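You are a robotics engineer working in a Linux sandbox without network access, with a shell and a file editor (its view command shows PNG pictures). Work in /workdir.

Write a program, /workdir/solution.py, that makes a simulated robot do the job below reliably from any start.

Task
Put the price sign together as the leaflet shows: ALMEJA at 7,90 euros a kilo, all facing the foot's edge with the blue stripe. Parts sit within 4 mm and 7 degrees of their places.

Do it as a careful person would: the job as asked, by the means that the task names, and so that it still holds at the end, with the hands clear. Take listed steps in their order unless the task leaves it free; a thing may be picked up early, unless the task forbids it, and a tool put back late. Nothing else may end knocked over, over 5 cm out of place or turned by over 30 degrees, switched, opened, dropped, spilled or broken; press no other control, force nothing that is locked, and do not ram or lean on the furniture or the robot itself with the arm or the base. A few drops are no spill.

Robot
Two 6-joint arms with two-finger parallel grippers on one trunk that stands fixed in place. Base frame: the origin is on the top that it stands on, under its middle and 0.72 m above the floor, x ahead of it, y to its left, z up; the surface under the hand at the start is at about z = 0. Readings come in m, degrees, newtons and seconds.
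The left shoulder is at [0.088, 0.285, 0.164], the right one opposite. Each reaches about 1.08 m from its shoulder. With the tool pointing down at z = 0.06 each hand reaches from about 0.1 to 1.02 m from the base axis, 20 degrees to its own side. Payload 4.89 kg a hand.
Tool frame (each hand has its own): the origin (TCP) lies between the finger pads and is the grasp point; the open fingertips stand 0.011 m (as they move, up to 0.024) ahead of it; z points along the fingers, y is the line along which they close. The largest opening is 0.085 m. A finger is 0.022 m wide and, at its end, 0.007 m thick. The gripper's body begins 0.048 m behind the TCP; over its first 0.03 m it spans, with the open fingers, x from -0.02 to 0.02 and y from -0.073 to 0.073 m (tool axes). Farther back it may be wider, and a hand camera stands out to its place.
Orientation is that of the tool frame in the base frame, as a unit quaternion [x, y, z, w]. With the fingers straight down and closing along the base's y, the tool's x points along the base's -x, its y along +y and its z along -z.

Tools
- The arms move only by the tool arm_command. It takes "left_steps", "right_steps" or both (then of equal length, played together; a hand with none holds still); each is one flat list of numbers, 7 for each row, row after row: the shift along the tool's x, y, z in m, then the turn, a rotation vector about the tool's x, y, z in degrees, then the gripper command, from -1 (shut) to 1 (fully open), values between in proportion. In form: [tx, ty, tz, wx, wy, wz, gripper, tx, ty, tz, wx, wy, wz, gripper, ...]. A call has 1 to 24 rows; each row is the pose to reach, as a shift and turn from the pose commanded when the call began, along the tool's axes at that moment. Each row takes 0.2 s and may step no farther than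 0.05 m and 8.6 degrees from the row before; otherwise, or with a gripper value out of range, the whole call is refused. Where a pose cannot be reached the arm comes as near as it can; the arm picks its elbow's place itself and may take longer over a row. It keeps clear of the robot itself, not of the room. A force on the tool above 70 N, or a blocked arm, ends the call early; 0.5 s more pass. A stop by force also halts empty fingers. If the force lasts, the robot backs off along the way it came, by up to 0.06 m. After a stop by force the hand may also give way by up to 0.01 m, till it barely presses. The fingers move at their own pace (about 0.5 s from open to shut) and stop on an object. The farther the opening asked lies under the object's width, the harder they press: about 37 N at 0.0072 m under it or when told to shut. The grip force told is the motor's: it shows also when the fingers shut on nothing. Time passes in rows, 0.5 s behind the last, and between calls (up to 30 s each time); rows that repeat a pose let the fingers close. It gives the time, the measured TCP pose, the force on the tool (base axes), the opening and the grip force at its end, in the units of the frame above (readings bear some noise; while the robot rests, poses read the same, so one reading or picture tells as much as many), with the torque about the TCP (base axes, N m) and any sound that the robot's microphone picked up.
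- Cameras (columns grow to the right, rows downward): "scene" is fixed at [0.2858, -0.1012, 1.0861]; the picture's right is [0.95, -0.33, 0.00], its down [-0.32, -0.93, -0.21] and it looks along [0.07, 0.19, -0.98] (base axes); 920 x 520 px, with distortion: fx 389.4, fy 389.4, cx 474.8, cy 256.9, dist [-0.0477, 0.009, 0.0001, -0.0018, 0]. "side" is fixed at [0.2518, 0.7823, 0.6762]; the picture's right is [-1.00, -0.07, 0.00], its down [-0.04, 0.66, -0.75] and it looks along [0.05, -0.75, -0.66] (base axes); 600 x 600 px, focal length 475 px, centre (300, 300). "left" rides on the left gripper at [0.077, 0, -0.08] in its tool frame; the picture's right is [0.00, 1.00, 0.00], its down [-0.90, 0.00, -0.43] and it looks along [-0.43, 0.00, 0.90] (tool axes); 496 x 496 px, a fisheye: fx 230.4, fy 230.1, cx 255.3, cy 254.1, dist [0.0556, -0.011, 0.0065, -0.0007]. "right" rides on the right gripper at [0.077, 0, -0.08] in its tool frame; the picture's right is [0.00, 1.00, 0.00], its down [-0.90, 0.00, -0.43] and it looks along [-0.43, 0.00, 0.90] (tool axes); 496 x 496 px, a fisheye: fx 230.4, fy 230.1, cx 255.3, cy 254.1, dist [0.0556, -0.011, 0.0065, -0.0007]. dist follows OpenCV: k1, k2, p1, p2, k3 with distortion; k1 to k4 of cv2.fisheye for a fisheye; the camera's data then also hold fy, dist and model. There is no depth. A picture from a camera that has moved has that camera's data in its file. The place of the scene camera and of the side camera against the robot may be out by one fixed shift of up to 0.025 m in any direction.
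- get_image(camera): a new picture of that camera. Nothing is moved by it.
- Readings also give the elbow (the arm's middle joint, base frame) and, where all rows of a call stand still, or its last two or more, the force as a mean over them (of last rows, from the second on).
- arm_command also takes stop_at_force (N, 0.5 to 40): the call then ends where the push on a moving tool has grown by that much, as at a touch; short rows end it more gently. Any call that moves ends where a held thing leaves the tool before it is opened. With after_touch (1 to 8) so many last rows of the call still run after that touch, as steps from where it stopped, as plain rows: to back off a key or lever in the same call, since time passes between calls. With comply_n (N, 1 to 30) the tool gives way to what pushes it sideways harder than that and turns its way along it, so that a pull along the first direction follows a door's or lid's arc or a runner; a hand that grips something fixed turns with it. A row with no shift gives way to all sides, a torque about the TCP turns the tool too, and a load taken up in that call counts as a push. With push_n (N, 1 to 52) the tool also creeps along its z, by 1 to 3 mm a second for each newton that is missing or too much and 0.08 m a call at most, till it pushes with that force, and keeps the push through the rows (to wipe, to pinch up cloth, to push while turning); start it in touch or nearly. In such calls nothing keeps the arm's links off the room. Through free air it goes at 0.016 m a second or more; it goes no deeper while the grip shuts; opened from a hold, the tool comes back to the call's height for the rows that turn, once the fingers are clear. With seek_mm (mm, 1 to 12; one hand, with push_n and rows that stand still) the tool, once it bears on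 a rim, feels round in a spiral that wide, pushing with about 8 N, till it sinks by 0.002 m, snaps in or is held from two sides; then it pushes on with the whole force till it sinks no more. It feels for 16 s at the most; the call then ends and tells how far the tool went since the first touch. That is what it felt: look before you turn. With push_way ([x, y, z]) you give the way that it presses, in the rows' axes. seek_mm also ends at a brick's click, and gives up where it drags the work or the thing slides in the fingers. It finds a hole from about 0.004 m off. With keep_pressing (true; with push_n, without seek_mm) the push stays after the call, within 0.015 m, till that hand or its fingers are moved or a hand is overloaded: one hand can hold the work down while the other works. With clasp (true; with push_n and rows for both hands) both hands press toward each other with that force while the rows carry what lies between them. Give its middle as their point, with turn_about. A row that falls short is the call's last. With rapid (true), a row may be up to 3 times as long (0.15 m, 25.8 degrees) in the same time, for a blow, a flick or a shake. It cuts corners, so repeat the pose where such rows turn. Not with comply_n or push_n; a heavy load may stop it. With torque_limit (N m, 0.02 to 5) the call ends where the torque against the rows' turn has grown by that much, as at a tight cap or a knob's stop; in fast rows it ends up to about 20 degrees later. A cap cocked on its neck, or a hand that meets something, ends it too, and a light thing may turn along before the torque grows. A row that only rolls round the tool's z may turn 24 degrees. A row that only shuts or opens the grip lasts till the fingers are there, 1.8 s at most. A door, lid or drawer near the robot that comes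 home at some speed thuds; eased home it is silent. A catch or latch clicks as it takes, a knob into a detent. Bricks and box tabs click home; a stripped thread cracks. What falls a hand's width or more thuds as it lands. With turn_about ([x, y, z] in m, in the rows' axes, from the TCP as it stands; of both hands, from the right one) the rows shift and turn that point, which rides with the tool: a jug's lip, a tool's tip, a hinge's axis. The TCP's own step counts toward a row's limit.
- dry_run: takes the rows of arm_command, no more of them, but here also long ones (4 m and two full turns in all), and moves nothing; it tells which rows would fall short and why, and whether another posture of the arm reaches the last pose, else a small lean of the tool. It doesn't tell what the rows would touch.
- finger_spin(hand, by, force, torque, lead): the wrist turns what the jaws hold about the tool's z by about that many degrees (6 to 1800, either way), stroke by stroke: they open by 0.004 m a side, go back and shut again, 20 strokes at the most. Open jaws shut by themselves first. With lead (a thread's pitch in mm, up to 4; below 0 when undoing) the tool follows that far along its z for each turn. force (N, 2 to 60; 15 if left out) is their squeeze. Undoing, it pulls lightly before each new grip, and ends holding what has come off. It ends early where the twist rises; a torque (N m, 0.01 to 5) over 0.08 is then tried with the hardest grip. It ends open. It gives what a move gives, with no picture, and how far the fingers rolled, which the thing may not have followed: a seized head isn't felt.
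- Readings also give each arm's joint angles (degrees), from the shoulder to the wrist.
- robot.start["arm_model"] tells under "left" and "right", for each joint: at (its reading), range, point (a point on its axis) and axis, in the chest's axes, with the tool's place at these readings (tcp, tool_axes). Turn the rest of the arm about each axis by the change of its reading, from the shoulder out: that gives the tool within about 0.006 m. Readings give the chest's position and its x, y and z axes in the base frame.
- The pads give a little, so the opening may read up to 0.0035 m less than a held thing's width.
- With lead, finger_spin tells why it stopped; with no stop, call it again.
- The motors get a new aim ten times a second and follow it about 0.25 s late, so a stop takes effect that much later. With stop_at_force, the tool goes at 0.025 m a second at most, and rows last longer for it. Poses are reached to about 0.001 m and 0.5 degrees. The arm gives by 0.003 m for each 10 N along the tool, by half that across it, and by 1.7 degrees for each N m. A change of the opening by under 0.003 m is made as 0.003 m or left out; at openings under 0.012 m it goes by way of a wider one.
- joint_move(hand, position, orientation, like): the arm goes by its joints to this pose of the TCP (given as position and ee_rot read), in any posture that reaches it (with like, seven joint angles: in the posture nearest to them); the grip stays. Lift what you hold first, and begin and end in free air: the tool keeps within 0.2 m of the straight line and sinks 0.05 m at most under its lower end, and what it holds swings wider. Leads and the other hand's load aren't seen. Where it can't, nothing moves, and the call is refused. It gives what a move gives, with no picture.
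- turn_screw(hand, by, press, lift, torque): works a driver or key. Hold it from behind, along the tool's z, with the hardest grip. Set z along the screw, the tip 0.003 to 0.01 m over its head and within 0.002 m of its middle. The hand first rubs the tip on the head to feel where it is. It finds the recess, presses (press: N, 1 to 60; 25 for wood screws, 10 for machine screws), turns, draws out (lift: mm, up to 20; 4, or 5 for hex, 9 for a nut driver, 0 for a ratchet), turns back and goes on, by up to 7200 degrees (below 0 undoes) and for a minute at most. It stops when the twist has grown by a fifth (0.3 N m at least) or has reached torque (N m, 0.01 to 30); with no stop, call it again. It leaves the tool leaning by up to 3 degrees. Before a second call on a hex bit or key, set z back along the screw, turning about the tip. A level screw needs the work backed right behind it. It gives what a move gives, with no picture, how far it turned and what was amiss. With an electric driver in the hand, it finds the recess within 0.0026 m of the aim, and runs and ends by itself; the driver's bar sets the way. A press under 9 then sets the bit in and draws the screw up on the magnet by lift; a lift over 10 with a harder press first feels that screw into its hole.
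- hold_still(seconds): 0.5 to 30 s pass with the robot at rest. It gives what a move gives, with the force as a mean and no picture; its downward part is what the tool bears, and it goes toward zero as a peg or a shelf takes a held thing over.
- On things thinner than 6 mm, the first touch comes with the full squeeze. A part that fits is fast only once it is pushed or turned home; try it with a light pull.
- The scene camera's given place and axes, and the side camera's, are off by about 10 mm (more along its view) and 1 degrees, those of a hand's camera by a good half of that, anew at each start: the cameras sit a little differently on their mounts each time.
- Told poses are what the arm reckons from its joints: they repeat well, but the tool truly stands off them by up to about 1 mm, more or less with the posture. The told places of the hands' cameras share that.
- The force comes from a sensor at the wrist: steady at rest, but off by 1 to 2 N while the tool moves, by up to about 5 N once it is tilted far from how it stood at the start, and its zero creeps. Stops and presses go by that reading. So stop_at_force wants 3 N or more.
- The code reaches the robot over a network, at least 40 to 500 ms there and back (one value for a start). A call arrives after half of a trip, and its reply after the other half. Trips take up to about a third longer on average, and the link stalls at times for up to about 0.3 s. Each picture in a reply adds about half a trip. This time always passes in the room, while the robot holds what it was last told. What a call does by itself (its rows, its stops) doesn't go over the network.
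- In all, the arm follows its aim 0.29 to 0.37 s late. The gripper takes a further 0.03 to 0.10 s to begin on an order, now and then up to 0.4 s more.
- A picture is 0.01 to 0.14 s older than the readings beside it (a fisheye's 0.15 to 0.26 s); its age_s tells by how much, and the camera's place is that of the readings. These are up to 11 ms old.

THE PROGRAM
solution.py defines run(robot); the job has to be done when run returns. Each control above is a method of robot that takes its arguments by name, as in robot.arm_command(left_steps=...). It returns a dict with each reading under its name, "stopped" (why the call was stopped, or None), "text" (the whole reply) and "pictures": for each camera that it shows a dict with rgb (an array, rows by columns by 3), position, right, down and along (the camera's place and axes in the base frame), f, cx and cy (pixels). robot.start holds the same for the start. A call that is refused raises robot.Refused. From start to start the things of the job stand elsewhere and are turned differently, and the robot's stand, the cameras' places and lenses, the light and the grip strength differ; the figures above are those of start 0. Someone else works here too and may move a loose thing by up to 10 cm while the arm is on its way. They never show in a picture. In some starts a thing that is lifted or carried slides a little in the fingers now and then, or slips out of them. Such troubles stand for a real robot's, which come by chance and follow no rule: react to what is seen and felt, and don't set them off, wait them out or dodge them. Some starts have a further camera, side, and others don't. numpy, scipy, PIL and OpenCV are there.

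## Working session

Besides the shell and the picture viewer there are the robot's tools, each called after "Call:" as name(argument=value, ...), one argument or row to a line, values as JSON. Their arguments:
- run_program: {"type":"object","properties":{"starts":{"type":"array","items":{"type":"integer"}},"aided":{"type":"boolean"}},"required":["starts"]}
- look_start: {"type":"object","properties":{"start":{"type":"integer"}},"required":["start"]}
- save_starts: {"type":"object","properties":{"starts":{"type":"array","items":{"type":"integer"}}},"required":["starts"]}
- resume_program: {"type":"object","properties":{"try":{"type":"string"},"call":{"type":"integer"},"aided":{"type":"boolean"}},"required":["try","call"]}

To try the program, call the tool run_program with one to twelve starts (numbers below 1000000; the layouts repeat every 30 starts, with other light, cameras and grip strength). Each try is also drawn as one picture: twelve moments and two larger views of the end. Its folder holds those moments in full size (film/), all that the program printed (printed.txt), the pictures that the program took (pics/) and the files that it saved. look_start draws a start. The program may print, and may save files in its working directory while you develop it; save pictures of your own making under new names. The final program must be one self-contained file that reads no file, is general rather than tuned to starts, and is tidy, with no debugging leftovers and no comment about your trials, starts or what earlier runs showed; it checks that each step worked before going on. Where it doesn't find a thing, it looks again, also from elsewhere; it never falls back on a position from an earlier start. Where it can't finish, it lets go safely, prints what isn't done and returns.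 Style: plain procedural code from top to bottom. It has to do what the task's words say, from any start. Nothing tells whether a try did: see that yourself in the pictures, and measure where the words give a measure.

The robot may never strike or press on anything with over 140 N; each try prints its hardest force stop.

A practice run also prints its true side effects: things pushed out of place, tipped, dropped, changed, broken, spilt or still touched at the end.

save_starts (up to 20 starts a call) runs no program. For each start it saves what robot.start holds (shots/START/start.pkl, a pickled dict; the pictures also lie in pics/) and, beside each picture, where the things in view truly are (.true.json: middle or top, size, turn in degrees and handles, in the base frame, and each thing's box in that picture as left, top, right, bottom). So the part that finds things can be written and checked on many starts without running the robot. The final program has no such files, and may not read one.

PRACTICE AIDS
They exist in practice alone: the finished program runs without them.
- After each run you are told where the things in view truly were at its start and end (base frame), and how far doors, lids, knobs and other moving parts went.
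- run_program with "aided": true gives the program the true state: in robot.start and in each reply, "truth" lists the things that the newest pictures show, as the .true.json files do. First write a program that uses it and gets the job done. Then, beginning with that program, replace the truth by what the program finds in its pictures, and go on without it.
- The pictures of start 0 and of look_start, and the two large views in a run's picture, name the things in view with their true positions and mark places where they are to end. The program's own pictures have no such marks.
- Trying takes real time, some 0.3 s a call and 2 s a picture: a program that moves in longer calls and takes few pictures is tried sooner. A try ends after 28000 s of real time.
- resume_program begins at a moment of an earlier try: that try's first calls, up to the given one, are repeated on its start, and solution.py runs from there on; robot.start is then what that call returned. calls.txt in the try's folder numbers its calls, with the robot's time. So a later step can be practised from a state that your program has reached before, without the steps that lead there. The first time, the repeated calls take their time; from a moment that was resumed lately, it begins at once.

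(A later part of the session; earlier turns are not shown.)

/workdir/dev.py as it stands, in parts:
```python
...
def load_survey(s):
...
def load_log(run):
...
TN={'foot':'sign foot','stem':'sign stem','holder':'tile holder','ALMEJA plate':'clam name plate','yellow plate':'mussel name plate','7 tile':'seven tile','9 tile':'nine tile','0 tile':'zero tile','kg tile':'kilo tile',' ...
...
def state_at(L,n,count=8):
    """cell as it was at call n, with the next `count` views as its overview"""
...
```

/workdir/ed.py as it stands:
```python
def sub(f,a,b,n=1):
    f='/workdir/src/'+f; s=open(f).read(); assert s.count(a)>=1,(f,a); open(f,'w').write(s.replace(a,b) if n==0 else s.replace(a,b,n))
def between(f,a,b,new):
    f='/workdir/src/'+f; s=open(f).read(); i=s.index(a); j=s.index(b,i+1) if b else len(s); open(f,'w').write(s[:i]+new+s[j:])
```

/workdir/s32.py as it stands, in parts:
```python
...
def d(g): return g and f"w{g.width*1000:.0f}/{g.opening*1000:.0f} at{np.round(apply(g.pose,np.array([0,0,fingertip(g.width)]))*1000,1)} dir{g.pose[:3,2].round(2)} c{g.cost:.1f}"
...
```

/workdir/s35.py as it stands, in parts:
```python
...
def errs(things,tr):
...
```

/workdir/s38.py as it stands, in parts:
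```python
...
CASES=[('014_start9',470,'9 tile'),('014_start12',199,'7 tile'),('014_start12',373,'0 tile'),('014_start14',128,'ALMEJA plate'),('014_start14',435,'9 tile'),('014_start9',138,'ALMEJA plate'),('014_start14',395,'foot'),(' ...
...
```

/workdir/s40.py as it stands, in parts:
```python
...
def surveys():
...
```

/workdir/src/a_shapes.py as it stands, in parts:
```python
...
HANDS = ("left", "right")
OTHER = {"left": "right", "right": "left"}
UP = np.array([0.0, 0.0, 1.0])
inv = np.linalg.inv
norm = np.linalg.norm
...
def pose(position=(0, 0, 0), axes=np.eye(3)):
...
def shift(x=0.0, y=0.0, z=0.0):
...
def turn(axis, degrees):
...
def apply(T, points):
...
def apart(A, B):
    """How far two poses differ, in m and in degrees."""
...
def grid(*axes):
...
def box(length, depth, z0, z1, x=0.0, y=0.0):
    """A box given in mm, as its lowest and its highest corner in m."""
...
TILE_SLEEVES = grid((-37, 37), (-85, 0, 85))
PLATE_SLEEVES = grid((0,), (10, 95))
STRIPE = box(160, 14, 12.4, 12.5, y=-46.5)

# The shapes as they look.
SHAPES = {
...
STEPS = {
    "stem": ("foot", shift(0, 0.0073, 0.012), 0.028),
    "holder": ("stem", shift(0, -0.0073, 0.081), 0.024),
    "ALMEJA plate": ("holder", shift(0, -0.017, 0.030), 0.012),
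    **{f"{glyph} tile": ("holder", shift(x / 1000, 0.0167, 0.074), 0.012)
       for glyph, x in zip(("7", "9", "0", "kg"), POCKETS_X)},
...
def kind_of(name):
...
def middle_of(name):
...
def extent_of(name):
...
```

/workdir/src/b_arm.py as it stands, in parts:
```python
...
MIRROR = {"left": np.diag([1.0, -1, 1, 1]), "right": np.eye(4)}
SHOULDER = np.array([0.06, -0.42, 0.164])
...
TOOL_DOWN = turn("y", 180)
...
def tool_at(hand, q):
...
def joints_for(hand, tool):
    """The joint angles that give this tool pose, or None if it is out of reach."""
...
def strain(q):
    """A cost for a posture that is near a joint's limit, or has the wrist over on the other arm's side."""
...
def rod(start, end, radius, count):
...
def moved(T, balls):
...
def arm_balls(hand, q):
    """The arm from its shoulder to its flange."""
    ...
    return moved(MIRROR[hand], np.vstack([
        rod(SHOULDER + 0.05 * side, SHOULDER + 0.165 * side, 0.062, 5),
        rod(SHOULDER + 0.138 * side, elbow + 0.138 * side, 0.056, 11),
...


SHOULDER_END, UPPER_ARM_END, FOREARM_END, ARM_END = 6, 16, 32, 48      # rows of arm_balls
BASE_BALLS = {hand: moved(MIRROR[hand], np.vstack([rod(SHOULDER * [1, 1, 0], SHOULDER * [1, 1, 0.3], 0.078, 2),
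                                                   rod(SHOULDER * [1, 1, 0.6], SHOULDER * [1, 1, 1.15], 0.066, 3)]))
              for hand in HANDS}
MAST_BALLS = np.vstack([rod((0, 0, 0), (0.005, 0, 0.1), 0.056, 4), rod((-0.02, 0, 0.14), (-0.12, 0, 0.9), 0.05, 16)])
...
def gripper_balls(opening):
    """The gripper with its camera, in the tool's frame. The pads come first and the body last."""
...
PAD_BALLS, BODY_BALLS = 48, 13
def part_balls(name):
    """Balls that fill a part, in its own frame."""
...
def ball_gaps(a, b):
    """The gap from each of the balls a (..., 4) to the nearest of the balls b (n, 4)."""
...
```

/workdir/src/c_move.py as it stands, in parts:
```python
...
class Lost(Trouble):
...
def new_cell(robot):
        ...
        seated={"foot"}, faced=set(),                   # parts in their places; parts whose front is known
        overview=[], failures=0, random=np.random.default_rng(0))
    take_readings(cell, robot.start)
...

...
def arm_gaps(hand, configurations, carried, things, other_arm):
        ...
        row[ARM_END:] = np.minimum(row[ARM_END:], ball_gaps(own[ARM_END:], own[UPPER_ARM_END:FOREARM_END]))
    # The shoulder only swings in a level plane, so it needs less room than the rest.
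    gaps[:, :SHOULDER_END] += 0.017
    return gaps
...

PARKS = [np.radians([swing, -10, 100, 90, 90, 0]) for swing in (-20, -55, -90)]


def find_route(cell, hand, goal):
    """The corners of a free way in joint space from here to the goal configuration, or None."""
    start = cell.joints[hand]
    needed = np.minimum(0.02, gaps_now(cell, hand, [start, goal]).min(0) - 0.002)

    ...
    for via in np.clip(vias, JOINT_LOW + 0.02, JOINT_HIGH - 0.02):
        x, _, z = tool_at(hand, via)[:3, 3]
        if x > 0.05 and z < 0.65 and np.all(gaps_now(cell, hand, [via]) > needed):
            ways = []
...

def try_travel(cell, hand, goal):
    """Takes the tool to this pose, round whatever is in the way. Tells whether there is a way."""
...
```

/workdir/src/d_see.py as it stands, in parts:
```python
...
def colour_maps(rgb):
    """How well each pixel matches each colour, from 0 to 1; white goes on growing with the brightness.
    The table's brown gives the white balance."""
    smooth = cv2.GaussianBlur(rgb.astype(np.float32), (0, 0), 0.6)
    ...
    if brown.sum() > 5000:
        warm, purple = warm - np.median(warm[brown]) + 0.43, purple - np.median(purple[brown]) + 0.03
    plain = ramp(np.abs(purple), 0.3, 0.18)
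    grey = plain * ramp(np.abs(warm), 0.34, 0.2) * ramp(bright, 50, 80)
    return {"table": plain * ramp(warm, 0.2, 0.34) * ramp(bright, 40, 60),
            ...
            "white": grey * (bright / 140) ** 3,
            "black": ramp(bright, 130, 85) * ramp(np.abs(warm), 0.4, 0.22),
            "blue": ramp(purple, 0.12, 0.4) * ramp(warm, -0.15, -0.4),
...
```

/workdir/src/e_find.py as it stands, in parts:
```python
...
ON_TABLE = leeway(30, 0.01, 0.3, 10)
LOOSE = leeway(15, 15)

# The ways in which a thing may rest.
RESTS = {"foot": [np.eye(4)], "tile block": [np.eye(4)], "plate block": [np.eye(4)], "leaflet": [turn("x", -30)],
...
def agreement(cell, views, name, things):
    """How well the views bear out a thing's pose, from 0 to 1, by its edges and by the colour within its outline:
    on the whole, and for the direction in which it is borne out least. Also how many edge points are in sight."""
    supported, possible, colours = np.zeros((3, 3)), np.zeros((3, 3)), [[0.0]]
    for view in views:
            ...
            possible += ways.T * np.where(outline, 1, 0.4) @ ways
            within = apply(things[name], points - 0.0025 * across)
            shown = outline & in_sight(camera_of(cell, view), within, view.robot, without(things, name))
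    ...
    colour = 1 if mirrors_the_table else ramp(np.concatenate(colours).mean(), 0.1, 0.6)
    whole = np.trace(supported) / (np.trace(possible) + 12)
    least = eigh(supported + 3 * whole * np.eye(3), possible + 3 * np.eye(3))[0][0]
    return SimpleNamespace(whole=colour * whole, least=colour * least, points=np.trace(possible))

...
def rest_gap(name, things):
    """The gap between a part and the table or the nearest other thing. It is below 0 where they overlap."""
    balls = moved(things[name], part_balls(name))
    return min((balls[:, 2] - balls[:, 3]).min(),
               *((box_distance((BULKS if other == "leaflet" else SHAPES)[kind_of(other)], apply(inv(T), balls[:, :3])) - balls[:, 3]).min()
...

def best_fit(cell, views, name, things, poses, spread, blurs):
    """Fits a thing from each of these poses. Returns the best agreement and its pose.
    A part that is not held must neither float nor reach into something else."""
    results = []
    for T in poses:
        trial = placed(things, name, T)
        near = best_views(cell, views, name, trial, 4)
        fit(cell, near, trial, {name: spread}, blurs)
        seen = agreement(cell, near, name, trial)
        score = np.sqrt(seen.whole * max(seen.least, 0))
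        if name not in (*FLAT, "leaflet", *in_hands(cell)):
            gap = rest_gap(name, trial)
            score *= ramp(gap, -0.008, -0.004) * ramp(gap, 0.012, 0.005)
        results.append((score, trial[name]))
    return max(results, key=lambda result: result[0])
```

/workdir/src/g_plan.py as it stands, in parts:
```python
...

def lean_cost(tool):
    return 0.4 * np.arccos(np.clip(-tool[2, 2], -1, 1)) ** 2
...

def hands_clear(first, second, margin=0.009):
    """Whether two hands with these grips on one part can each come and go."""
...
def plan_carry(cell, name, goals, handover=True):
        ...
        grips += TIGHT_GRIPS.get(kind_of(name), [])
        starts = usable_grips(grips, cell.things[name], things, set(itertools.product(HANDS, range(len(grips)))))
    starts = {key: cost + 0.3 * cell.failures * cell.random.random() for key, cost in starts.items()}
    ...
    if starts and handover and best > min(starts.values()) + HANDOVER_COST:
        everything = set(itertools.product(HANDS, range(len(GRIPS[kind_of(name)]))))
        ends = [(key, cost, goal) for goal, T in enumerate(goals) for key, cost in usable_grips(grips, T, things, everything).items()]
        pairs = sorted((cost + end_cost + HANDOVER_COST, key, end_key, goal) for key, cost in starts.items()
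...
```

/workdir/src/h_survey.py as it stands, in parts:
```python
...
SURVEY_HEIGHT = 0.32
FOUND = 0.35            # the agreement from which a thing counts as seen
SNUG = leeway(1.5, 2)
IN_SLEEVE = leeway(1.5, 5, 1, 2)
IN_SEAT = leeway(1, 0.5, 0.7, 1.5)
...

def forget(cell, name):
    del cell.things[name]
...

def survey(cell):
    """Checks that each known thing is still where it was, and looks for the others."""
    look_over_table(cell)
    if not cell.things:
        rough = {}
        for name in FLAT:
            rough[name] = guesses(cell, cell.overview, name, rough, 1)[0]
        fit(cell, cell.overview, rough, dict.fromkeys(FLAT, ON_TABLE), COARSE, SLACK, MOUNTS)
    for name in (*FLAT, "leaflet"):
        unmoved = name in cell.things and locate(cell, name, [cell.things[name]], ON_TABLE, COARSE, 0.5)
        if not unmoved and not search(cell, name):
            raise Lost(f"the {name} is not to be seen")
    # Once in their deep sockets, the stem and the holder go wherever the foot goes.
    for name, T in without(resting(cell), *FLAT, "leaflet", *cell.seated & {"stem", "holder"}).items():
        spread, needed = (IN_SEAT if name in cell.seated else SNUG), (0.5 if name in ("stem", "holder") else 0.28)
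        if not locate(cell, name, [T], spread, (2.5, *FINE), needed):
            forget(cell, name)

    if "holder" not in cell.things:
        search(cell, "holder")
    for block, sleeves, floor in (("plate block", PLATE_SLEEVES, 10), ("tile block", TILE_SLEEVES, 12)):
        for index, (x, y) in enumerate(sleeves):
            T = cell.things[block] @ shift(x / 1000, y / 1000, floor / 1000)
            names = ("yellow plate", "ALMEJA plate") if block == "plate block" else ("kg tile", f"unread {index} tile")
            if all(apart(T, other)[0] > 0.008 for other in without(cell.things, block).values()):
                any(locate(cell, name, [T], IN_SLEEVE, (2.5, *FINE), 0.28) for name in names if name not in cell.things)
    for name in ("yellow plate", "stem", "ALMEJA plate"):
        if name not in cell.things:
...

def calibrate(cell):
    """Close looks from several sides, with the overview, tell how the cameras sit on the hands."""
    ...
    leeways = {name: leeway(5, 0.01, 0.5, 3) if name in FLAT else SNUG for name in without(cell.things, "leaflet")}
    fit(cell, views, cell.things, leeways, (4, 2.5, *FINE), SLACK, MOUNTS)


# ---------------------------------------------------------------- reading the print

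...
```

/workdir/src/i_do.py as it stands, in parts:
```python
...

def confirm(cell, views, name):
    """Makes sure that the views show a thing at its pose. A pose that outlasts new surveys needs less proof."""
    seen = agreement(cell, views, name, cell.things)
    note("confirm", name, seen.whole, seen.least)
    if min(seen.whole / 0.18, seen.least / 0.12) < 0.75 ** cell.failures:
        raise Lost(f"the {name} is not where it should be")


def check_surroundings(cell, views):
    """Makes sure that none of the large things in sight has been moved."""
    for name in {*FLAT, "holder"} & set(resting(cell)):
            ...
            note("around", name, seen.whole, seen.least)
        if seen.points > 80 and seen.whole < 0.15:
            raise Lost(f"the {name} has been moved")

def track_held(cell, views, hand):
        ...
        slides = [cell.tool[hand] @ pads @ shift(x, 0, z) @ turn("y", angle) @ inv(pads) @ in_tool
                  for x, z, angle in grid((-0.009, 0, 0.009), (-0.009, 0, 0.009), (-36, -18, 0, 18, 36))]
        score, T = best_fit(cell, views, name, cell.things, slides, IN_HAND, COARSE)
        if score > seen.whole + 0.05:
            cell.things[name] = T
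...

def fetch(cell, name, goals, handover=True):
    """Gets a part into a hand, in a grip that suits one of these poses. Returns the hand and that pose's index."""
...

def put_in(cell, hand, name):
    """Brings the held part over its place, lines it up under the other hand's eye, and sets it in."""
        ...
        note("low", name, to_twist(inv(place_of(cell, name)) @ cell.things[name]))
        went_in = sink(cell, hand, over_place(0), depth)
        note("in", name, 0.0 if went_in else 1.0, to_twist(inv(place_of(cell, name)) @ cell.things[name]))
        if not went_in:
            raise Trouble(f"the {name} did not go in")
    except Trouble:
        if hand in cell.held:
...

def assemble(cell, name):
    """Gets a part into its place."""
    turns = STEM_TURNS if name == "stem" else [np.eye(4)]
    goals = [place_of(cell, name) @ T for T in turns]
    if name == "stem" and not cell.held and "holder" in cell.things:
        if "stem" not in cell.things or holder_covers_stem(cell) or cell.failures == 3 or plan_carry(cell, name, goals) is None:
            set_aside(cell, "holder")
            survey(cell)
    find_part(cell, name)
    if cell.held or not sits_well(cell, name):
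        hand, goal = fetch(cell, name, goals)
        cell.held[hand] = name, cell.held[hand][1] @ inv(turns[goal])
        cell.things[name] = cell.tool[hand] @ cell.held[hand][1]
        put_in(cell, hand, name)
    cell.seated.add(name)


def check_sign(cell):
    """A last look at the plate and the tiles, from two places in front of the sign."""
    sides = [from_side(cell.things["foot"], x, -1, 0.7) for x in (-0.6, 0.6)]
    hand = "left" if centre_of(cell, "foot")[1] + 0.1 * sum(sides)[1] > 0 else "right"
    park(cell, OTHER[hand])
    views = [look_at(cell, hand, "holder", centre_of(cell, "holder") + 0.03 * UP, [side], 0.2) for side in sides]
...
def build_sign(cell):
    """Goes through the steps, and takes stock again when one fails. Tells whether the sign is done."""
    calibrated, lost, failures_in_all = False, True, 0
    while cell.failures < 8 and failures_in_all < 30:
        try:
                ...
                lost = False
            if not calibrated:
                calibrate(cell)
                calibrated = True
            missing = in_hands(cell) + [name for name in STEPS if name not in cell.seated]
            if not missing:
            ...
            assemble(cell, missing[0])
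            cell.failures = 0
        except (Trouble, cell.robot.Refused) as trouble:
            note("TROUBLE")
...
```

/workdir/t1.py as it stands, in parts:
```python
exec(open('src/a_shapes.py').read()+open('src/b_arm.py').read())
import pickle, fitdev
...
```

```bash
cd /workdir && export OMP_NUM_THREADS=1 && python - <<'E'
from ed import *
sub('d_see.py','''    The table's brown gives the white balance."""''','''    The table's brown gives the white balance and the exposure."""''')
sub('d_see.py','''purple - np.median(purple[brown]) + 0.03
''','''purple - np.median(purple[brown]) + 0.03
        bright = bright * 150 / np.median(bright[brown])
''')
sub('d_see.py','ramp(bright, 130, 85)','ramp(bright, 170, 95)')
sub('e_find.py','''    on the whole, and for the direction in which it is borne out least. Also how many edge points are in sight."""''','''    on the whole, for the direction in which it is borne out least, and as one score. Also the edge points in sight."""''')
sub('e_find.py','''    whole = np.trace(supported) / (np.trace(possible) + 12)
    least = eigh(supported + 3 * whole * np.eye(3), possible + 3 * np.eye(3))[0][0]
    return SimpleNamespace(whole=colour * whole, least=colour * least, points=np.trace(possible))''','''    whole = np.trace(supported) / (np.trace(possible) + 12)
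    least = max(eigh(supported + 3 * whole * np.eye(3), possible + 3 * np.eye(3))[0][0], 0)
    return SimpleNamespace(whole=colour * whole, least=colour * least, score=colour * np.sqrt(whole * least), points=np.trace(possible))''')
between('e_find.py','def best_fit(','    return max(results','''def best_fit(cell, views, name, things, poses, spread, blurs):
    """Fits a thing from each of these poses. Returns the best score and its pose. A part that is not held
    must neither float nor reach into something else, and the foot must have the holder above it once that is on."""
    results = []
    for T in poses:
        trial = placed(things, name, T)
        near = best_views(cell, views, name, trial, 4)
        fit(cell, near, trial, {name: spread}, blurs)
        score = agreement(cell, near, name, trial).score
        if name == "foot" and "holder" in cell.seated:
            on_top = placed(things, name, trial[name])
            score = (score + best_fit(cell, views, "holder", on_top, [on_top["holder"]], SNUG, COARSE[1:])[0]) / 2
        elif name not in (*FLAT, "leaflet", *in_hands(cell)):
            gap = rest_gap(name, trial)
            score *= ramp(gap, -0.008, -0.004) * ramp(gap, 0.012, 0.005)
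        results.append((score, trial[name]))
''')
sub('e_find.py','LOOSE = leeway(15, 15)\n','LOOSE = leeway(15, 15)\nSNUG = leeway(1.5, 2)\n')
sub('h_survey.py','SNUG = leeway(1.5, 2)\n','')
E
cat > s41.py <<'E'
from s40 import *
from s35 import errs
for tag,cell,tr in surveys():
    o=[]
    for name in FLAT:
        t=tr[TN[name]]; R=[best_fit(cell,cell.overview,name,cell.things,[T],ON_TABLE,COARSE) for T in guesses(cell,cell.overview,name,cell.things,3)]
        ok=lambda T: norm(T[:2,3]-t['centre'][:2])<0.015 and abs((np.degrees(np.arctan2(T[1,0],T[0,0]))-t['yaw']+(90 if name=='tile block' else 180))%(180 if name=='tile block' else 360)-(90 if name=='tile block' else 180))<6
        o.append(f"{max([s for s,T in R if ok(T)]+[0]):.2f}/{max([s for s,T in R if not ok(T)]+[0]):.2f}")
        cell.things[name]=max(R,key=lambda r:r[0])[1]
        cell.mount=dict.fromkeys(HANDS,np.eye(4))
        for v in cell.overview: v.slack=np.eye(4)
        fit(cell,cell.overview,cell.things,dict.fromkeys(cell.things,ON_TABLE),COARSE,SLACK,MOUNTS)
    print(tag,*o,errs(cell.things,tr),flush=True)
E
python s41.py
```

```text
007_0 0.27/0.25 0.59/0.22 0.57/0.29 foot:[0, 0, 1],-0 tile bl:[1, 1, 0],-0 plate b:[1, 0, 0],0
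007_1 0.40/0.27 0.59/0.22 0.53/0.34 foot:[0, -1, 0],-0 tile bl:[0, -1, 0],0 plate b:[1, -3, 0],-0
007_2 0.32/0.26 0.61/0.17 0.60/0.40 foot:[0, -1, 0],-0 tile bl:[1, 0, 0],-0 plate b:[0, -2, 1],0
007_3 0.24/0.19 0.55/0.23 0.62/0.38 foot:[0, 0, 0],-0 tile bl:[0, 0, 1],0 plate b:[1, -1, 0],-0
007_4 0.37/0.24 0.57/0.22 0.67/0.43 foot:[-1, 1, 0],0 tile bl:[0, 1, 0],-0 plate b:[-1, 1, 0],0
007_8 0.40/0.29 0.56/0.24 0.69/0.35 foot:[-1, -1, 0],0 tile bl:[0, 0, 0],0 plate b:[0, -1, 0],-0
007_10 0.42/0.27 0.52/0.19 0.64/0.38 foot:[0, 0, 0],0 tile bl:[-1, 1, 0],-0 plate b:[1, -1, -1],-0
007_11 0.34/0.26 0.55/0.18 0.47/0.38 foot:[-1, 1, 0],0 tile bl:[-2, 1, 1],0 plate b:[0, 1, 0],0
007_13 0.21/0.22 0.59/0.20 0.52/0.34 foot:[1, 16, 0],-0 tile bl:[-1, 0, 0],0 plate b:[-1, -1, 0],-0
007_19 0.47/0.28 0.62/0.25 0.61/0.40 foot:[0, 2, 0],-0 tile bl:[0, 2, 0],0 plate b:[0, -1, 1],0
007_20 0.26/0.18 0.56/0.24 0.65/0.39 foot:[0, 0, 0],0 tile bl:[0, 1, 0],-0 plate b:[0, 0, 0],-0
007_25 0.39/0.26 0.56/0.24 0.59/0.48 foot:[1, -1, 0],0 tile bl:[1, 1, 0],-0 plate b:[0, 0, 0],0
013_start5 0.34/0.27 0.62/0.19 0.69/0.38 foot:[0, 0, 0],-0 tile bl:[0, 0, 0],-0 plate b:[1, -2, 0],-0
013_start6 0.37/0.26 0.63/0.19 0.59/0.33 foot:[-1, 0, 0],-0 tile bl:[-1, 1, -1],-0 plate b:[-2, -1, 0],-0
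013_start7 0.28/0.18 0.55/0.22 0.63/0.32 foot:[0, -1, 0],-0 tile bl:[-1, -1, 0],0 plate b:[-1, -3, 0],0
014_start12 0.39/0.32 0.62/0.22 0.61/0.34 foot:[0, -1, 0],-0 tile bl:[-1, 0, 0],-0 plate b:[-2, -2, 0],0
014_start14 0.36/0.32 0.65/0.15 0.52/0.30 foot:[1, 0, 0],0 tile bl:[0, 0, 0],-0 plate b:[1, -1, 0],0
014_start15 0.31/0.25 0.60/0.27 0.64/0.42 foot:[-1, 0, 1],-0 tile bl:[-1, 1, 0],-0 plate b:[-1, -2, 1],0
014_start9 0.37/0.25 0.54/0.25 0.61/0.41 foot:[0, 1, -1],-0 tile bl:[-1, 1, 0],0 plate b:[-1, -1, 0],-0
```

```bash
cd /workdir && export OMP_NUM_THREADS=1 && python - <<'E'
from ed import *
# ---- robot model
sub('b_arm.py','rod(SHOULDER + 0.05 * side, SHOULDER + 0.165 * side, 0.062, 5),','rod(SHOULDER + 0.05 * side, SHOULDER + 0.165 * side, 0.078, 5),')
sub('c_move.py','''    # The shoulder only swings in a level plane, so it needs less room than the rest.
    gaps[:, :SHOULDER_END] += 0.017''','''    # The shoulder's balls are oversized, since the robot keeps its other hand that far off.
    gaps[:, :SHOULDER_END] += 0.033''')
sub('c_move.py','overview=[], failures=0, random','overview=[], failures=0, doubts=[], random')
sub('c_move.py','''PARKS = [np.radians([swing, -10, 100, 90, 90, 0]) for swing in (-20, -55, -90)]
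''','''PARKS = [np.radians([swing, -10, 100, 90, 90, 0]) for swing in (-20, -55, -90)]
PARK_OVER_TABLE = np.radians([5, -15, 112, 97, 90, 0])
''')
sub('c_move.py','''def find_route(cell, hand, goal):
    """The corners of a free way in joint space from here to the goal configuration, or None."""
    start = cell.joints[hand]
    needed = np.minimum(0.02, gaps_now(cell, hand, [start, goal]).min(0) - 0.002)''','''def find_route(cell, hand, goal, margin):
    """The corners of a free way in joint space from here to the goal configuration, or None."""
    start = cell.joints[hand]
    needed = np.minimum(margin, gaps_now(cell, hand, [start, goal]).min(0) - 0.002)''')
sub('c_move.py','''        x, _, z = tool_at(hand, via)[:3, 3]
        if x > 0.05 and z < 0.65 and np.all''','''        x, y, z = tool_at(hand, via)[:3, 3]
        over_table = x < 0.6 and abs(y) < 0.4
        if x > 0.05 and z < 0.65 and (over_table or hand not in cell.held) and np.all''')
between('c_move.py','def try_travel(',None,'''def try_travel(cell, hand, goal, margin=0.02):
    """Takes the tool to this pose, round whatever is in the way. Tells whether there is a way."""
    q = joints_for(hand, goal)
    if q is not None and np.abs(q - cell.joints[hand]).max() < 0.004:
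        return True
    route = None if q is None else find_route(cell, hand, q, margin)
    if route is not None:
        follow(cell, hand, route)
    return route is not None


def parking(cell, hand):
    return tool_at(hand, PARK_OVER_TABLE if hand in cell.held else PARKS[0])


def travel(cell, hand, goal):
    """Takes the tool to this pose. If need be the other arm gets out of the way, and the way is a narrow one."""
    if not try_travel(cell, hand, goal):
        if OTHER[hand] not in cell.held:
            try_travel(cell, OTHER[hand], parking(cell, OTHER[hand]))
        if not try_travel(cell, hand, goal) and not try_travel(cell, hand, goal, 0.007):
            raise Lost(f"there is no free way for the {hand} hand")


def park(cell, hand):
    travel(cell, hand, parking(cell, hand))


def go_to(cell, hand, goal, then=()):
    """Travels to a pose, with the other arm out of the way there and at the poses that are to follow."""
    other, carried = OTHER[hand], hand_balls(cell, hand)
    configurations = [q for q in (joints_for(hand, T) for T in [goal, *then]) if q is not None]
    needed = np.vstack([body_balls(hand, q, carried) for q in configurations + [cell.joints[hand]]])
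    place = max([cell.joints[other]] + PARKS,
                key=lambda q: min(ball_gaps(needed, body_balls(other, q, hand_balls(cell, other))).min(), 0.03))
    travel(cell, other, tool_at(other, place))
    travel(cell, hand, goal)
''')

# ---- agreement: the stripe
sub('e_find.py','''    supported, possible, colours = np.zeros((3, 3)), np.zeros((3, 3)), [[0.0]]''','''    supported, possible, colours = np.zeros((3, 3)), np.zeros((3, 3)), [[0.0]]''')
between('e_find.py','''            within = apply(things[name], points - 0.0025 * across)''','''    whole = np.trace(supported)''','''            within, colour = (STRIPE_LINE, "blue") if name == "foot" else ((points - 0.0025 * across)[outline], colour_of(name))
            within = apply(things[name], within)
            shown = in_sight(camera_of(cell, view), within, view.robot, things if name == "foot" else without(things, name))
            colours += list(colours_at(cell, view, colour, within)[shown])
    # The stem mirrors the table, so its colour tells nothing.
    colour = ramp(np.mean(colours), 0.1, 0.6) if colours and name != "stem" else 1
''')
sub('e_find.py','np.zeros((3, 3)), [[0.0]]','np.zeros((3, 3)), []')
sub('e_find.py','''by its edges and by the colour within its outline:
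    on the whole,''','''by its edges and by its colour (for the foot, its stripe's):
    on the whole,''')
sub('a_shapes.py','STRIPE = box(160, 14, 12.4, 12.5, y=-46.5)\n','STRIPE = box(160, 14, 12.4, 12.5, y=-46.5)\nSTRIPE_LINE = grid(np.linspace(-0.07, 0.07, 15), [-0.0465], [0.0125])\n')

# ---- grips
between('g_plan.py','def lean_cost(','def hands_clear(','''def presses_on(kind):
    """Ways to set the shut fingertips on a face of a flat part, given like grips."""
    extent, pads = extent_of(kind), gripper_balls(0)[:PAD_BALLS]
    for along, face, azimuth, lean, roll in grid((0, -0.3, 0.3), (-90, 90), range(0, 360, 45), (0, 25, 45), range(0, 360, 90)):
        leaning = turn("z", azimuth) @ turn("x", lean) @ turn("z", roll)
        tips = moved(leaning, pads)
        touch = tips[tips[:, 2] > tips[:, 2].max() - 0.001].mean(0)
        spot = pose(middle_of(kind) + along * extent * (extent == extent.max())) @ turn("x", face) @ shift(z=-extent[1] / 2)
        if lean > 0 or azimuth < 90:
            yield SimpleNamespace(pose=spot @ pose(-touch[:3] - touch[3] * UP) @ leaning, width=0, opening=0, cost=2 * abs(along))


def lean_cost(tool):
    return 0.4 * np.arccos(np.clip(-tool[2, 2], -1, 1)) ** 2


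def usable_grips(grips, T, things, wanted=None):
    """Those pairs of a hand and an index into grips that are free for a part at this pose: to come, to shut,
    to go and to lift it. Maps each such pair to a cost. Only the wanted pairs are tried, if any are named."""
    usable, trunk = {}, np.vstack([MAST_BALLS, *BASE_BALLS.values()])
    parked = {hand: arm_balls(OTHER[hand], PARKS[-1])[:UPPER_ARM_END] for hand in HANDS}
    for index, grip in enumerate(grips):
        tool = T @ grip.pose
        way = [tool @ shift(z=-back) for back in (0, 0.012, 0.026, STAND_OFF)] + [shift(z=up) @ tool for up in (0.025, RISE)]
        reach = {hand: [joints_for(hand, way[k]) for k in (0, 3, 5)]
                 for hand in HANDS if (wanted is None or (hand, index) in wanted) and tool[2, 2] < 0.1}
        reach = {hand: joints for hand, joints in reach.items() if all(q is not None for q in joints)}
        if reach:
            wide = gripper_balls(grip.opening)
            balls = np.array([moved(step, wide) for step in way] + [moved(tool, gripper_balls(grip.width))])
            gaps = np.minimum(thing_gaps(things, balls), ball_gaps(balls, trunk) - 0.015)
            room = min(gaps[:-1, :PAD_BALLS].min(), gaps[:, PAD_BALLS:].min() - 0.0005, gaps[-1].min() + 0.002 * (grip.width > 0.02))
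            for hand, joints in reach.items() if room > 0.0012 else ():
                arm_room = min(arm_gaps(hand, joints, wide[-BODY_BALLS:], things, parked[hand]).min(), ball_gaps(balls, parked[hand]).min())
                if arm_room > 0.008:
                    usable[hand, index] = grip.cost + lean_cost(tool) + strain(joints[0]) + 0.0015 / room + 0.008 / arm_room
    return usable


''')
sub('g_plan.py','things, set(itertools.product(HANDS, range(len(grips)))))','things)')
sub('g_plan.py','''        everything = set(itertools.product(HANDS, range(len(GRIPS[kind_of(name)]))))
        ends = [(key, cost, goal) for goal, T in enumerate(goals) for key, cost in usable_grips(grips, T, things, everything).items()]''','''        ends = [(key, cost, goal) for goal, T in enumerate(goals) for key, cost in usable_grips(GRIPS[kind_of(name)], T, things).items()]''')
open('src/g_plan.py','a').write('''

def plan_drag(cell, name):
    """A hand, a press and a level shift that take a flat part to where there is more room round it, or None."""
    T, things, kind = cell.things[name], without(cell.things, name), kind_of(name)
    presses = list(presses_on(kind))
    starts = usable_grips(presses, T, things)
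    balls, centre = moved(T, part_balls(name)), apply(T, middle_of(name))
    sunk = min(thing_gaps(things, balls).min(), 0)
    heading = np.degrees(np.arctan2(T[1, 0], T[0, 0]))
    shifts = [length * turn("z", heading + angle)[:3, 0] for length, angle in grid((0.02, 0.04, 0.06, 0.09, 0.12), range(0, 360, 15))]
    shifts = [way for way in shifts if 0.12 < (centre + way)[0] < 0.6 and abs((centre + way)[1]) < 0.45
              and thing_gaps(things, balls + np.linspace(0, [*way, 0], 13)[:, None]).min() > sunk - 0.0015]
    # Room for a hand above either end of the part, and for the fingers round it.
    above = np.array([[*apply(T, middle_of(name) * [1, 1, 1] + [x, 0, 0]) + 0.09 * UP, 0.085] for x in (-extent_of(name)[0] / 3, extent_of(name)[0] / 3)])
    trunk = np.vstack([MAST_BALLS, *BASE_BALLS.values()])

    def room(way):
        hands, fingers = above + [*way, 0], balls + [*way[:2], 0.008, 0.008]
        return (np.minimum(thing_gaps(things, hands), ball_gaps(hands, trunk) - 0.08).max()
                + 2 * thing_gaps(things, fingers).mean() - 0.1 * norm(way) + 0.003 * cell.failures * cell.random.random())

    plans = []
    for way in sorted(shifts, key=room, reverse=True):
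        free = dict(starts)
        for fraction in (1, 0.5, 0.25, 0.75):
            free = {key: free[key] + cost for key, cost in usable_grips(presses, pose(fraction * way) @ T, things, free).items()}
        if free:
            hand, index = min(free, key=free.get)
            plans.append((hand, presses[index], way))
            if usable_grips(GRIPS[kind], pose(way) @ T, things):
                return plans[-1]
            if len(plans) > 15:
                break
    return plans[0] if plans else None
''')
sub('g_plan.py','middle_of(name) * [1, 1, 1] + [x, 0, 0]','middle_of(name) + [x, 0, 0]')

# ---- survey
between('h_survey.py','FOUND = 0.35','def forget(','''FOUND, SURE = 0.35, 0.5         # the scores from which a thing counts as seen, and from which no better pose is sought
IN_SLEEVE = leeway(1.5, 5, 1, 2)
IN_SEAT = leeway(1, 0.5, 0.7, 1.5)
SLEEVES = {"plate": ("plate block", PLATE_SLEEVES, 10), "tile": ("tile block", TILE_SLEEVES, 12)}


def look_over_table(cell):
    """Pictures of the whole table from above, by both hands. After failures they are taken from other places.
    A hand that holds a part stays well within the table."""
    cell.overview = []
    for hand in HANDS[::-1]:
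        try_travel(cell, OTHER[hand], parking(cell, OTHER[hand]))
        for x, y, yaw in SURVEY + cell.random.uniform(-1, 1, (4, 3)) * [0.03, 0.05, 25] * (cell.failures > 1):
            place = (x - 0.04, max(y, -0.22), SURVEY_HEIGHT + 0.06) if hand in cell.held else (x, y, SURVEY_HEIGHT)
            if try_travel(cell, hand, MIRROR[hand] @ pose(place) @ turn("z", yaw) @ TOOL_DOWN @ MIRROR[hand]):
                cell.overview.append(look(cell, hand, at_held=False))
    if len(cell.overview) < 4:
        cell.overview += [look(cell, hand, at_held=False) for hand in HANDS]


def find_flat_things(cell):
    """Finds the foot and the blocks, and from them roughly how the cameras sit on the hands."""
    cell.things = {}
    for name in (*FLAT, "foot"):
        others = without(cell.things, name)
        poses = guesses(cell, cell.overview, name, others, 3 if others else 1)
        cell.things[name] = best_fit(cell, cell.overview, name, others, poses, ON_TABLE, COARSE)[1]
        cell.mount = dict.fromkeys(HANDS, np.eye(4))
        for view in cell.overview:
            view.slack = np.eye(4)
        fit(cell, cell.overview, cell.things, dict.fromkeys(cell.things, ON_TABLE), COARSE, SLACK, MOUNTS)


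def locate(cell, name, poses, spread, blurs, needed):
    """Notes a thing at the best of these poses if the overview bears that out. Tells whether it does."""
    score, T = best_fit(cell, cell.overview, name, resting(cell), poses, spread, blurs) if poses else (0, None)
    note("locate", name, score, len(poses))
    if score > needed:
        cell.things.update(placed(resting(cell), name, T))
    return score > needed


def free_sleeves(cell, kind):
    """The poses of parts in those sleeves of their block in which none is known to stand."""
    block, sleeves, floor = SLEEVES[kind]
    poses = {index: cell.things[block] @ shift(x / 1000, y / 1000, floor / 1000) for index, (x, y) in enumerate(sleeves)}
    return {index: T for index, T in poses.items() if all(apart(T, other)[0] > 0.008 for other in without(cell.things, block).values())}


def search(cell, name):
    """Looks for a thing all over the table. A small part most likely stands in its sleeve or lies flat,
    but it may also lean, lie on something else, or have dropped into its place."""
    kind, others = kind_of(name), without(resting(cell), name)
    poses = list(free_sleeves(cell, kind).values()) if kind == "plate" else []
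    if locate(cell, name, poses, IN_SLEEVE, (2.5, *FINE), SURE):
        return True
    poses += guesses(cell, cell.overview, name, others, 1 if kind == "holder" else 3)
    if name in cell.things:
        poses = [T for T in poses if T[:3, 0] @ cell.things[name][:3, 0] > 0] + [cell.things[name]]
    if kind in FLAT or kind == "leaflet":
        return locate(cell, name, poses, *((LOOSE, (20, 12, 8, *COARSE)) if kind == "leaflet" else (ON_TABLE, COARSE)), FOUND)
    if kind != "holder":
        if locate(cell, name, poses, ON_TABLE, COARSE, SURE + 0.05):
            return True
        poses += guesses(cell, cell.overview, name, others, 3, 0.012)
    if name in STEPS and STEPS[name][0] in cell.seated:
        poses += [place_of(cell, name) @ turn("x", lean) for lean in (-12, 0, 12)]
    best = best_fit(cell, cell.overview, name, resting(cell), poses, LOOSE, COARSE)[1]
    return locate(cell, name, [best @ shift(x, 0, z) for x, z in grid((0, -0.01, 0.01, -0.02, 0.02), (0, -0.01, 0.01))], LOOSE, COARSE[1:], FOUND)


''')
between('h_survey.py','def survey(','def calibrate(','''def survey(cell):
    """Checks that each known thing is still where it was, and looks for the others."""
    look_over_table(cell)
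    if not cell.calibrated:
        find_flat_things(cell)
    for name in (*FLAT, "leaflet"):
        unmoved = name in cell.things and locate(cell, name, [cell.things[name]], ON_TABLE, FINE, SURE)
        if not unmoved and not search(cell, name):
            raise Lost(f"the {name} is not to be seen")
    # Once in their deep sockets, the stem and the holder go wherever the foot goes.
    for name, T in without(resting(cell), *FLAT, "leaflet", *cell.seated & {"stem", "holder"}).items():
        spread = IN_SEAT if name in cell.seated else SNUG
        needed = 0.28 if name in cell.seated or (kind_of(name) == "tile" and name not in cell.doubts) else SURE
        if not locate(cell, name, [T], spread, (2.5, *FINE), needed):
            forget(cell, name)

    if "holder" not in cell.things:
        search(cell, "holder")
    for index, T in free_sleeves(cell, "tile").items():
        names = [name for name in ("kg tile", f"unread {index} tile") if name not in cell.things]
        any(locate(cell, name, [T], IN_SLEEVE, (2.5, *FINE), 0.28) for name in names)
    for name in ("yellow plate", "ALMEJA plate", "stem"):
        if name not in cell.things:
            search(cell, name)


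''')
sub('h_survey.py','''    fit(cell, views, cell.things, leeways, (4, 2.5, *FINE), SLACK, MOUNTS)
''','''    fit(cell, views, cell.things, leeways, (4, 2.5, *FINE), SLACK, MOUNTS)
    confirm(cell, views, "foot")
    cell.calibrated = True
''')
sub('c_move.py','overview=[], failures=0, doubts=[],','overview=[], calibrated=False,\n        failures=0, doubts=[],                          # since the last step was done; the things not seen in their poses\n       ')

# ---- doing
between('i_do.py','def confirm(','def check_surroundings','''def confirm(cell, views, name):
    """Makes sure that the views show a thing at its pose. A pose that outlasts new surveys needs less proof."""
    seen = agreement(cell, views, name, cell.things)
    note("confirm", name, seen.whole, seen.least)
    if min(seen.whole / 0.25, seen.least / 0.2) < 0.75 ** cell.doubts.count(name):
        cell.doubts.append(name)
        raise Lost(f"the {name} is not where it should be")


''')
sub('i_do.py','''        if seen.points > 80 and seen.whole < 0.15:
''','''        if seen.points > 80 and seen.whole < 0.2 * 0.75 ** cell.doubts.count(name):
            cell.doubts.append(name)
''')
sub('i_do.py','''grid((-0.009, 0, 0.009), (-0.009, 0, 0.009), (-36, -18, 0, 18, 36))]''','''grid((-0.02, -0.01, 0, 0.01, 0.02), (-0.01, 0, 0.01), (-36, -18, 0, 18, 36))]''')
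sub('i_do.py','if score > seen.whole + 0.05:','if score > seen.score + 0.07:')
between('i_do.py','def fetch(','def put_in(','''def fetch(cell, name, plan):
    """Gets a part into a hand as planned. Returns that hand."""
    note("plan", name, plan, cell.things[name], cell.things[name])
    if plan.hand not in cell.held:
        pick_up(cell, plan.hand, name, plan.grip)
    if plan.second_grip is None:
        return plan.hand
    hand_over(cell, plan.hand, name, plan)
    return OTHER[plan.hand]


def set_aside(cell, name):
    """Sets a part down, turned as it is, on a bare patch of the table away from where it is now."""
    bare = top_view(cell, cell.overview, "grey", 0.004, resting(cell)) < -0.4
    room = cv2.distanceTransform(bare.astype(np.uint8), cv2.DIST_L2, 5) * MAP_STEP
    spots = grid(MAP_X[::6], MAP_Y[::6], [0])[room[::6, ::6].ravel() > norm(extent_of(name)) / 2 + 0.01]
    spots = spots[np.argsort(norm(spots - centre_of(cell, name), axis=1))][:24:3]
    balls = moved(cell.things[name], part_balls(name))
    underneath = centre_of(cell, name) * [1, 1, 0] + UP * (balls[:, 2] - balls[:, 3]).min()
    goals = [pose(spot - underneath) @ cell.things[name] for spot in spots]
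    plan = plan_carry(cell, name, goals, handover=False)
    if plan is None:
        raise Lost(f"there is no way to set the {name} aside")
    hand = fetch(cell, name, plan)
    tool = goals[plan.goal] @ inv(cell.held[hand][1])
    go_to(cell, hand, shift(z=RISE) @ tool, [tool])
    feel(cell, hand, shift(z=-0.006) @ tool, 0.004, 4)
    let_go(cell, hand)


def drag(cell, name):
    """Slides a flat part, under a fingertip, to where there is more room round it."""
    plan = plan_drag(cell, name) if name != "holder" and abs(cell.things[name][2, 1]) > 0.85 else None
    if plan is None:
        raise Lost(f"the {name} is out of reach")
    hand, press, way = plan
    tool = cell.things[name] @ press.pose
    note("drag", name, hand, way.round(3), float(np.degrees(np.arccos(-tool[2, 2]))))
    set_grip(cell, hand, 0)
    go_to(cell, hand, tool @ shift(z=-STAND_OFF), [tool, pose(way) @ tool])
    if 0.001 < feel(cell, hand, tool @ shift(z=0.006), 0.003, 3) < 0.012:
        start = cell.tool[hand]
        play(cell, hand, line(start, pose(way) @ start, [0, 0, 0, *eased(13)]), push_n=4, push_way=[float(v) for v in -start[2, :3]])
        cell.things[name] = pose(way) @ cell.things[name]
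    glide(cell, hand, cell.tool[hand] @ shift(z=-STAND_OFF), 0.012)


def sink(cell, hand, home, depth):
    """Lowers a held part into its socket, till it stands on the bottom. On the rim, it is tried a little aside."""
    name = cell.held[hand][0]
    for x, y in AIMS:
        aim = pose(from_side(cell.things["foot"], x, y, 0) * AIM_STEP) @ home
        glide(cell, hand, shift(z=depth + 0.005) @ aim)
        heights = [np.inf]
        # Brushing the rim ends a move too, so it goes on for as long as the part gets deeper.
        while len(heights) < 2 or heights[-1] < heights[-2] - 0.001:
            heights.append(feel(cell, hand, shift(z=-0.008) @ aim, 0.002, 4) - 0.008)
            note("aim", x, y, heights[-1])
            if heights[-1] < -0.0065:
                raise Lost(f"the {name} found no bottom")
            if heights[-1] < 0.0035:
                return
    raise Trouble(f"the {name} did not go in")


''')
between('i_do.py','        went_in = sink(','    except Trouble:','''        sink(cell, hand, over_place(0), depth)
''')
between('i_do.py','def assemble(','def check_sign(','''def assemble(cell, name):
    """Gets a part into its place."""
    turns = STEM_TURNS if name == "stem" else [np.eye(4)]
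    goals = [place_of(cell, name) @ T for T in turns]
    if name == "stem" and not cell.held and "holder" in cell.things:
        if "stem" not in cell.things or holder_covers_stem(cell) or cell.failures == 5:
            set_aside(cell, "holder")
            survey(cell)
    find_part(cell, name)
    if cell.held or not sits_well(cell, name):
        plan = plan_carry(cell, name, goals)
        if plan is None or (cell.held and cell.failures == 6):
            (set_aside if cell.held else drag)(cell, name)
            raise Lost(f"there was no good grip on the {name}")
        hand = fetch(cell, name, plan)
        cell.held[hand] = name, cell.held[hand][1] @ inv(turns[plan.goal])
        cell.things[name] = cell.tool[hand] @ cell.held[hand][1]
        put_in(cell, hand, name)
    cell.seated.add(name)


''')
sub('i_do.py','''    calibrated, lost, failures_in_all = False, True, 0
    while cell.failures < 8 and failures_in_all < 30:''','''    lost, failures_in_all = True, 0
    while cell.failures < 12 and failures_in_all < 40:''')
sub('i_do.py','''            if not calibrated:
                calibrate(cell)
                calibrated = True
''','''            if not cell.calibrated:
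                calibrate(cell)
''')
sub('i_do.py','''            cell.failures = 0
''','''            cell.failures, cell.doubts = 0, []
''')
E
sh build.sh && cat > s42.py <<'E'
# re-run survey + planning on the hard landings
from s38 import *
from s32 import d
import dev
N=[]
def nt(tag,*a):
    if tag=='locate' and a[0]==name: N.append('%.2f'%a[1])
dev.note=nt; dev.look_over_table=lambda cell:None
ALL=CASES+[('013_start6',153,'ALMEJA plate'),('007_11',0,'ALMEJA plate')]
def case(run,n,nm):
    global name; name=nm; N.clear()
    if run[:3]=='007':
        cell,views,tr=load_survey(int(run[4:])); cell.overview=views; survey(cell)
        for k in ('stem','holder'): cell.things[k]=place_of(cell,k)
        cell.seated|={'stem','holder'}; return cell,tr
    L=load_log(run); cell=state_at(L,n); tr={}; cell.calibrated=True
    for c in L.calls:
        if c['truth'] and n<c['n']<n+25: tr.update({t['name']:t for t in c['truth']})
    cell.seated|={k for k in STEPS if k in cell.things and k!=name and STEPS[k][0] in cell.things and cell.things[k][2,3]>0.005 and apart(cell.things[k],place_of(cell,k))[0]<0.006}|{'stem','holder'}
    if name!='foot': cell.things.pop(name,None)
    survey(cell)
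    if name not in cell.things: search(cell,name)
    return cell,tr
if __name__=='__main__':
  for i in map(int,sys.argv[1:]):
    run,n,nm=ALL[i]; t0=time.time(); cell,tr=case(run,n,nm); t=tr[TN[nm]]
    if nm not in cell.things: print(i,run,nm,'NOT FOUND',N); continue
    print(i,run,nm,N,'err',((centre_of(cell,nm)-t['centre'])*1000).round(),'%.0fs'%(time.time()-t0),end=' ')
    pickle.dump((cell.things,cell.seated),open(f'tmp/case{i}.pkl','wb'))
    if nm!='foot':
        t0=time.time(); p=plan_carry(cell,nm,[place_of(cell,nm)])
        if p: print('plan',p.hand,d(p.grip),'=>',d(p.second_grip),end=' ')
        else:
            p=plan_drag(cell,nm); print('drag',p and (p[0],d(p[1]),p[2].round(3)),end=' ')
            if p:
                cell.things[nm]=pose(p[2])@cell.things[nm]; p=plan_carry(cell,nm,[place_of(cell,nm)]); print('then',p and (p.hand,d(p.grip)),end=' ')
    print('%.0fs'%(time.time()-t0),flush=True)
E
(python s42.py 0 1 2 3 4 > tmp/a.txt 2>&1 &  python s42.py 5 6 7 8 9 > tmp/b.txt 2>&1; wait); cat tmp/a.txt tmp/b.txt
```

```text
Traceback (most recent call last):
  File "/workdir/s42.py", line 26, in <module>
    run,n,nm=ALL[i]; t0=time.time(); cell,tr=case(run,n,nm); t=tr[TN[nm]]
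                                             ~~~~^^^^^^^^^^
  File "/workdir/s42.py", line 21, in case
    survey(cell)
    ~~~~~~^^^^^^
  File "sol", line 1196, in survey
dev.Lost: the foot is not to be seen
Traceback (most recent call last):
  File "/workdir/s42.py", line 26, in <module>
    run,n,nm=ALL[i]; t0=time.time(); cell,tr=case(run,n,nm); t=tr[TN[nm]]
                                             ~~~~^^^^^^^^^^
  File "/workdir/s42.py", line 21, in case
    survey(cell)
    ~~~~~~^^^^^^
  File "sol", line 1196, in survey
dev.Lost: the foot is not to be seen
```

```bash
cd /workdir && export OMP_NUM_THREADS=1 && cat > t2.py <<'E'
from s38 import *
L=load_log('014_start9'); cell=state_at(L,470); cell.seated|={'stem','holder'}
for v in cell.overview:
    P=apply(cell.things['foot'],STRIPE_LINE); s=in_sight(camera_of(cell,v),P,v.robot,cell.things); print(s.sum(),colours_at(cell,v,'blue',P)[s].round(1), agreement(cell,[v],'foot',cell.things).whole.round(2))
print(agreement(cell,cell.overview,'holder',cell.things))
print(best_fit(cell,cell.overview,'foot',cell.things,[cell.things['foot']],ON_TABLE,FINE)[0],rest_gap('holder',cell.things))
E
python t2.py
```

```text
0 [] 0.39
1 [1.] 0.46
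15 [1.  1.  1.  1.  1.  1.  1.  1.  1.  1.  1.  1.  0.4 0.  0. ] 0.4
0 [] 0.0
7 [1. 1. 1. 1. 0. 0. 0.] 0.41
0 [] 0.61
15 [1. 1. 1. 1. 1. 1. 1. 1. 1. 1. 1. 1. 0. 0. 0.] 0.5
3 [0. 0. 0.] 0.0
namespace(whole=np.float64(0.5400411838588095), least=np.float64(0.5335786184727977), score=np.float64(0.5368001758585756), points=np.float64(1143.7999999999995))
0.2516274335289673 -0.015922738848642533
```

```bash
cd /workdir && export OMP_NUM_THREADS=1 && python - <<'E'
from ed import *
sub('e_find.py','''    balls = moved(things[name], part_balls(name))
    return min(''','''    hollow = np.c_[EDGES["holder"][:, :3], np.zeros(len(EDGES["holder"]))]
    balls = moved(things[name], hollow if name == "holder" else part_balls(name))
    return min(''')
E
(python s42.py 0 1 2 3 4 > tmp/a.txt 2>&1 &  python s42.py 5 6 7 8 9 > tmp/b.txt 2>&1; wait); cat tmp/a.txt tmp/b.txt
```

```text
0 014_start9 9 tile ['0.00', '0.02', '0.49'] err [-1.  1.  0.] 26s drag ('right', 'w0/0 at[ 3.3  6.9 29.2] dir[ 0.5  -0.71 -0.5 ] c0.0', array([ 0.077, -0.092,  0.   ])) then ('right', 'w41/53 at[ 0.  -1.2 22. ] dir[ 0.   -0.87 -0.5 ] c0.9') 9s
1 014_start12 7 tile ['0.00', '0.08', '0.39'] err [51. 23. 30.] 16s drag None 7s
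2 014_start12 0 tile ['0.00', '0.50', '0.55'] err [-0. -0.  0.] 16s drag ('left', 'w0/0 at[ 4.4  5.3 13. ] dir[ 0.42 -0.91  0.  ] c0.6', array([0.113, 0.04 , 0.   ])) then ('left', 'w41/53 at[ 0.  -1.2 22. ] dir[ 0.   -0.97  0.26] c2.2') 6s
3 014_start14 ALMEJA plate ['0.18', '0.25', '0.73'] err [ 1. -1.  2.] 11s drag ('right', 'w0/0 at[ 0.   7.2 31.5] dir[ 0.   -0.91  0.42] c0.0', array([ 0.007, -0.12 , -0.   ])) then ('right', 'w46/58 at[ 0.  -1.2 23. ] dir[-0.71 -0.71  0.  ] c0.8') 10s
4 014_start14 9 tile NOT FOUND ['0.00', '0.03', '0.27']
5 014_start9 ALMEJA plate ['0.32', '0.44', '0.65'] err [-1.  1.  1.] 11s plan right w6/18 at[ 0.  0. 25.] dir[ 0.26  0.   -0.97] c0.2 => None 3s
6 014_start14 foot ['0.64'] err [ 1. -1. -1.] 1s 1s
7 014_start9 0 tile ['0.00', '0.65'] err [-0.  1.  0.] 17s plan right w41/53 at[ 0.  -1.2 54. ] dir[ 0. -1.  0.] c2.4 => w6/18 at[ 0.  0. 44.] dir[ 0.  0. -1.] c0.2 3s
8 013_start6 ALMEJA plate ['0.19', '0.21', '0.87'] err [-2. -1.  1.] 11s drag ('right', 'w0/0 at[-0.  -7.2 31.5] dir[0.   0.91 0.42] c0.0', array([-0.021, -0.118,  0.   ])) then ('right', 'w46/58 at[ 0.   1.2 23. ] dir[0.71 0.71 0.  ] c0.8') 10s
9 007_11 ALMEJA plate ['0.21', '0.25', '0.85'] err [-2.  0.  2.] 41s drag ('right', 'w0/0 at[-0.  -7.2 31.5] dir[0.   0.91 0.42] c0.0', array([ 0.004, -0.12 ,  0.   ])) then ('right', 'w46/58 at[ 0.   1.2 23. ] dir[0.5  0.87 0.  ] c1.0') 9s
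```

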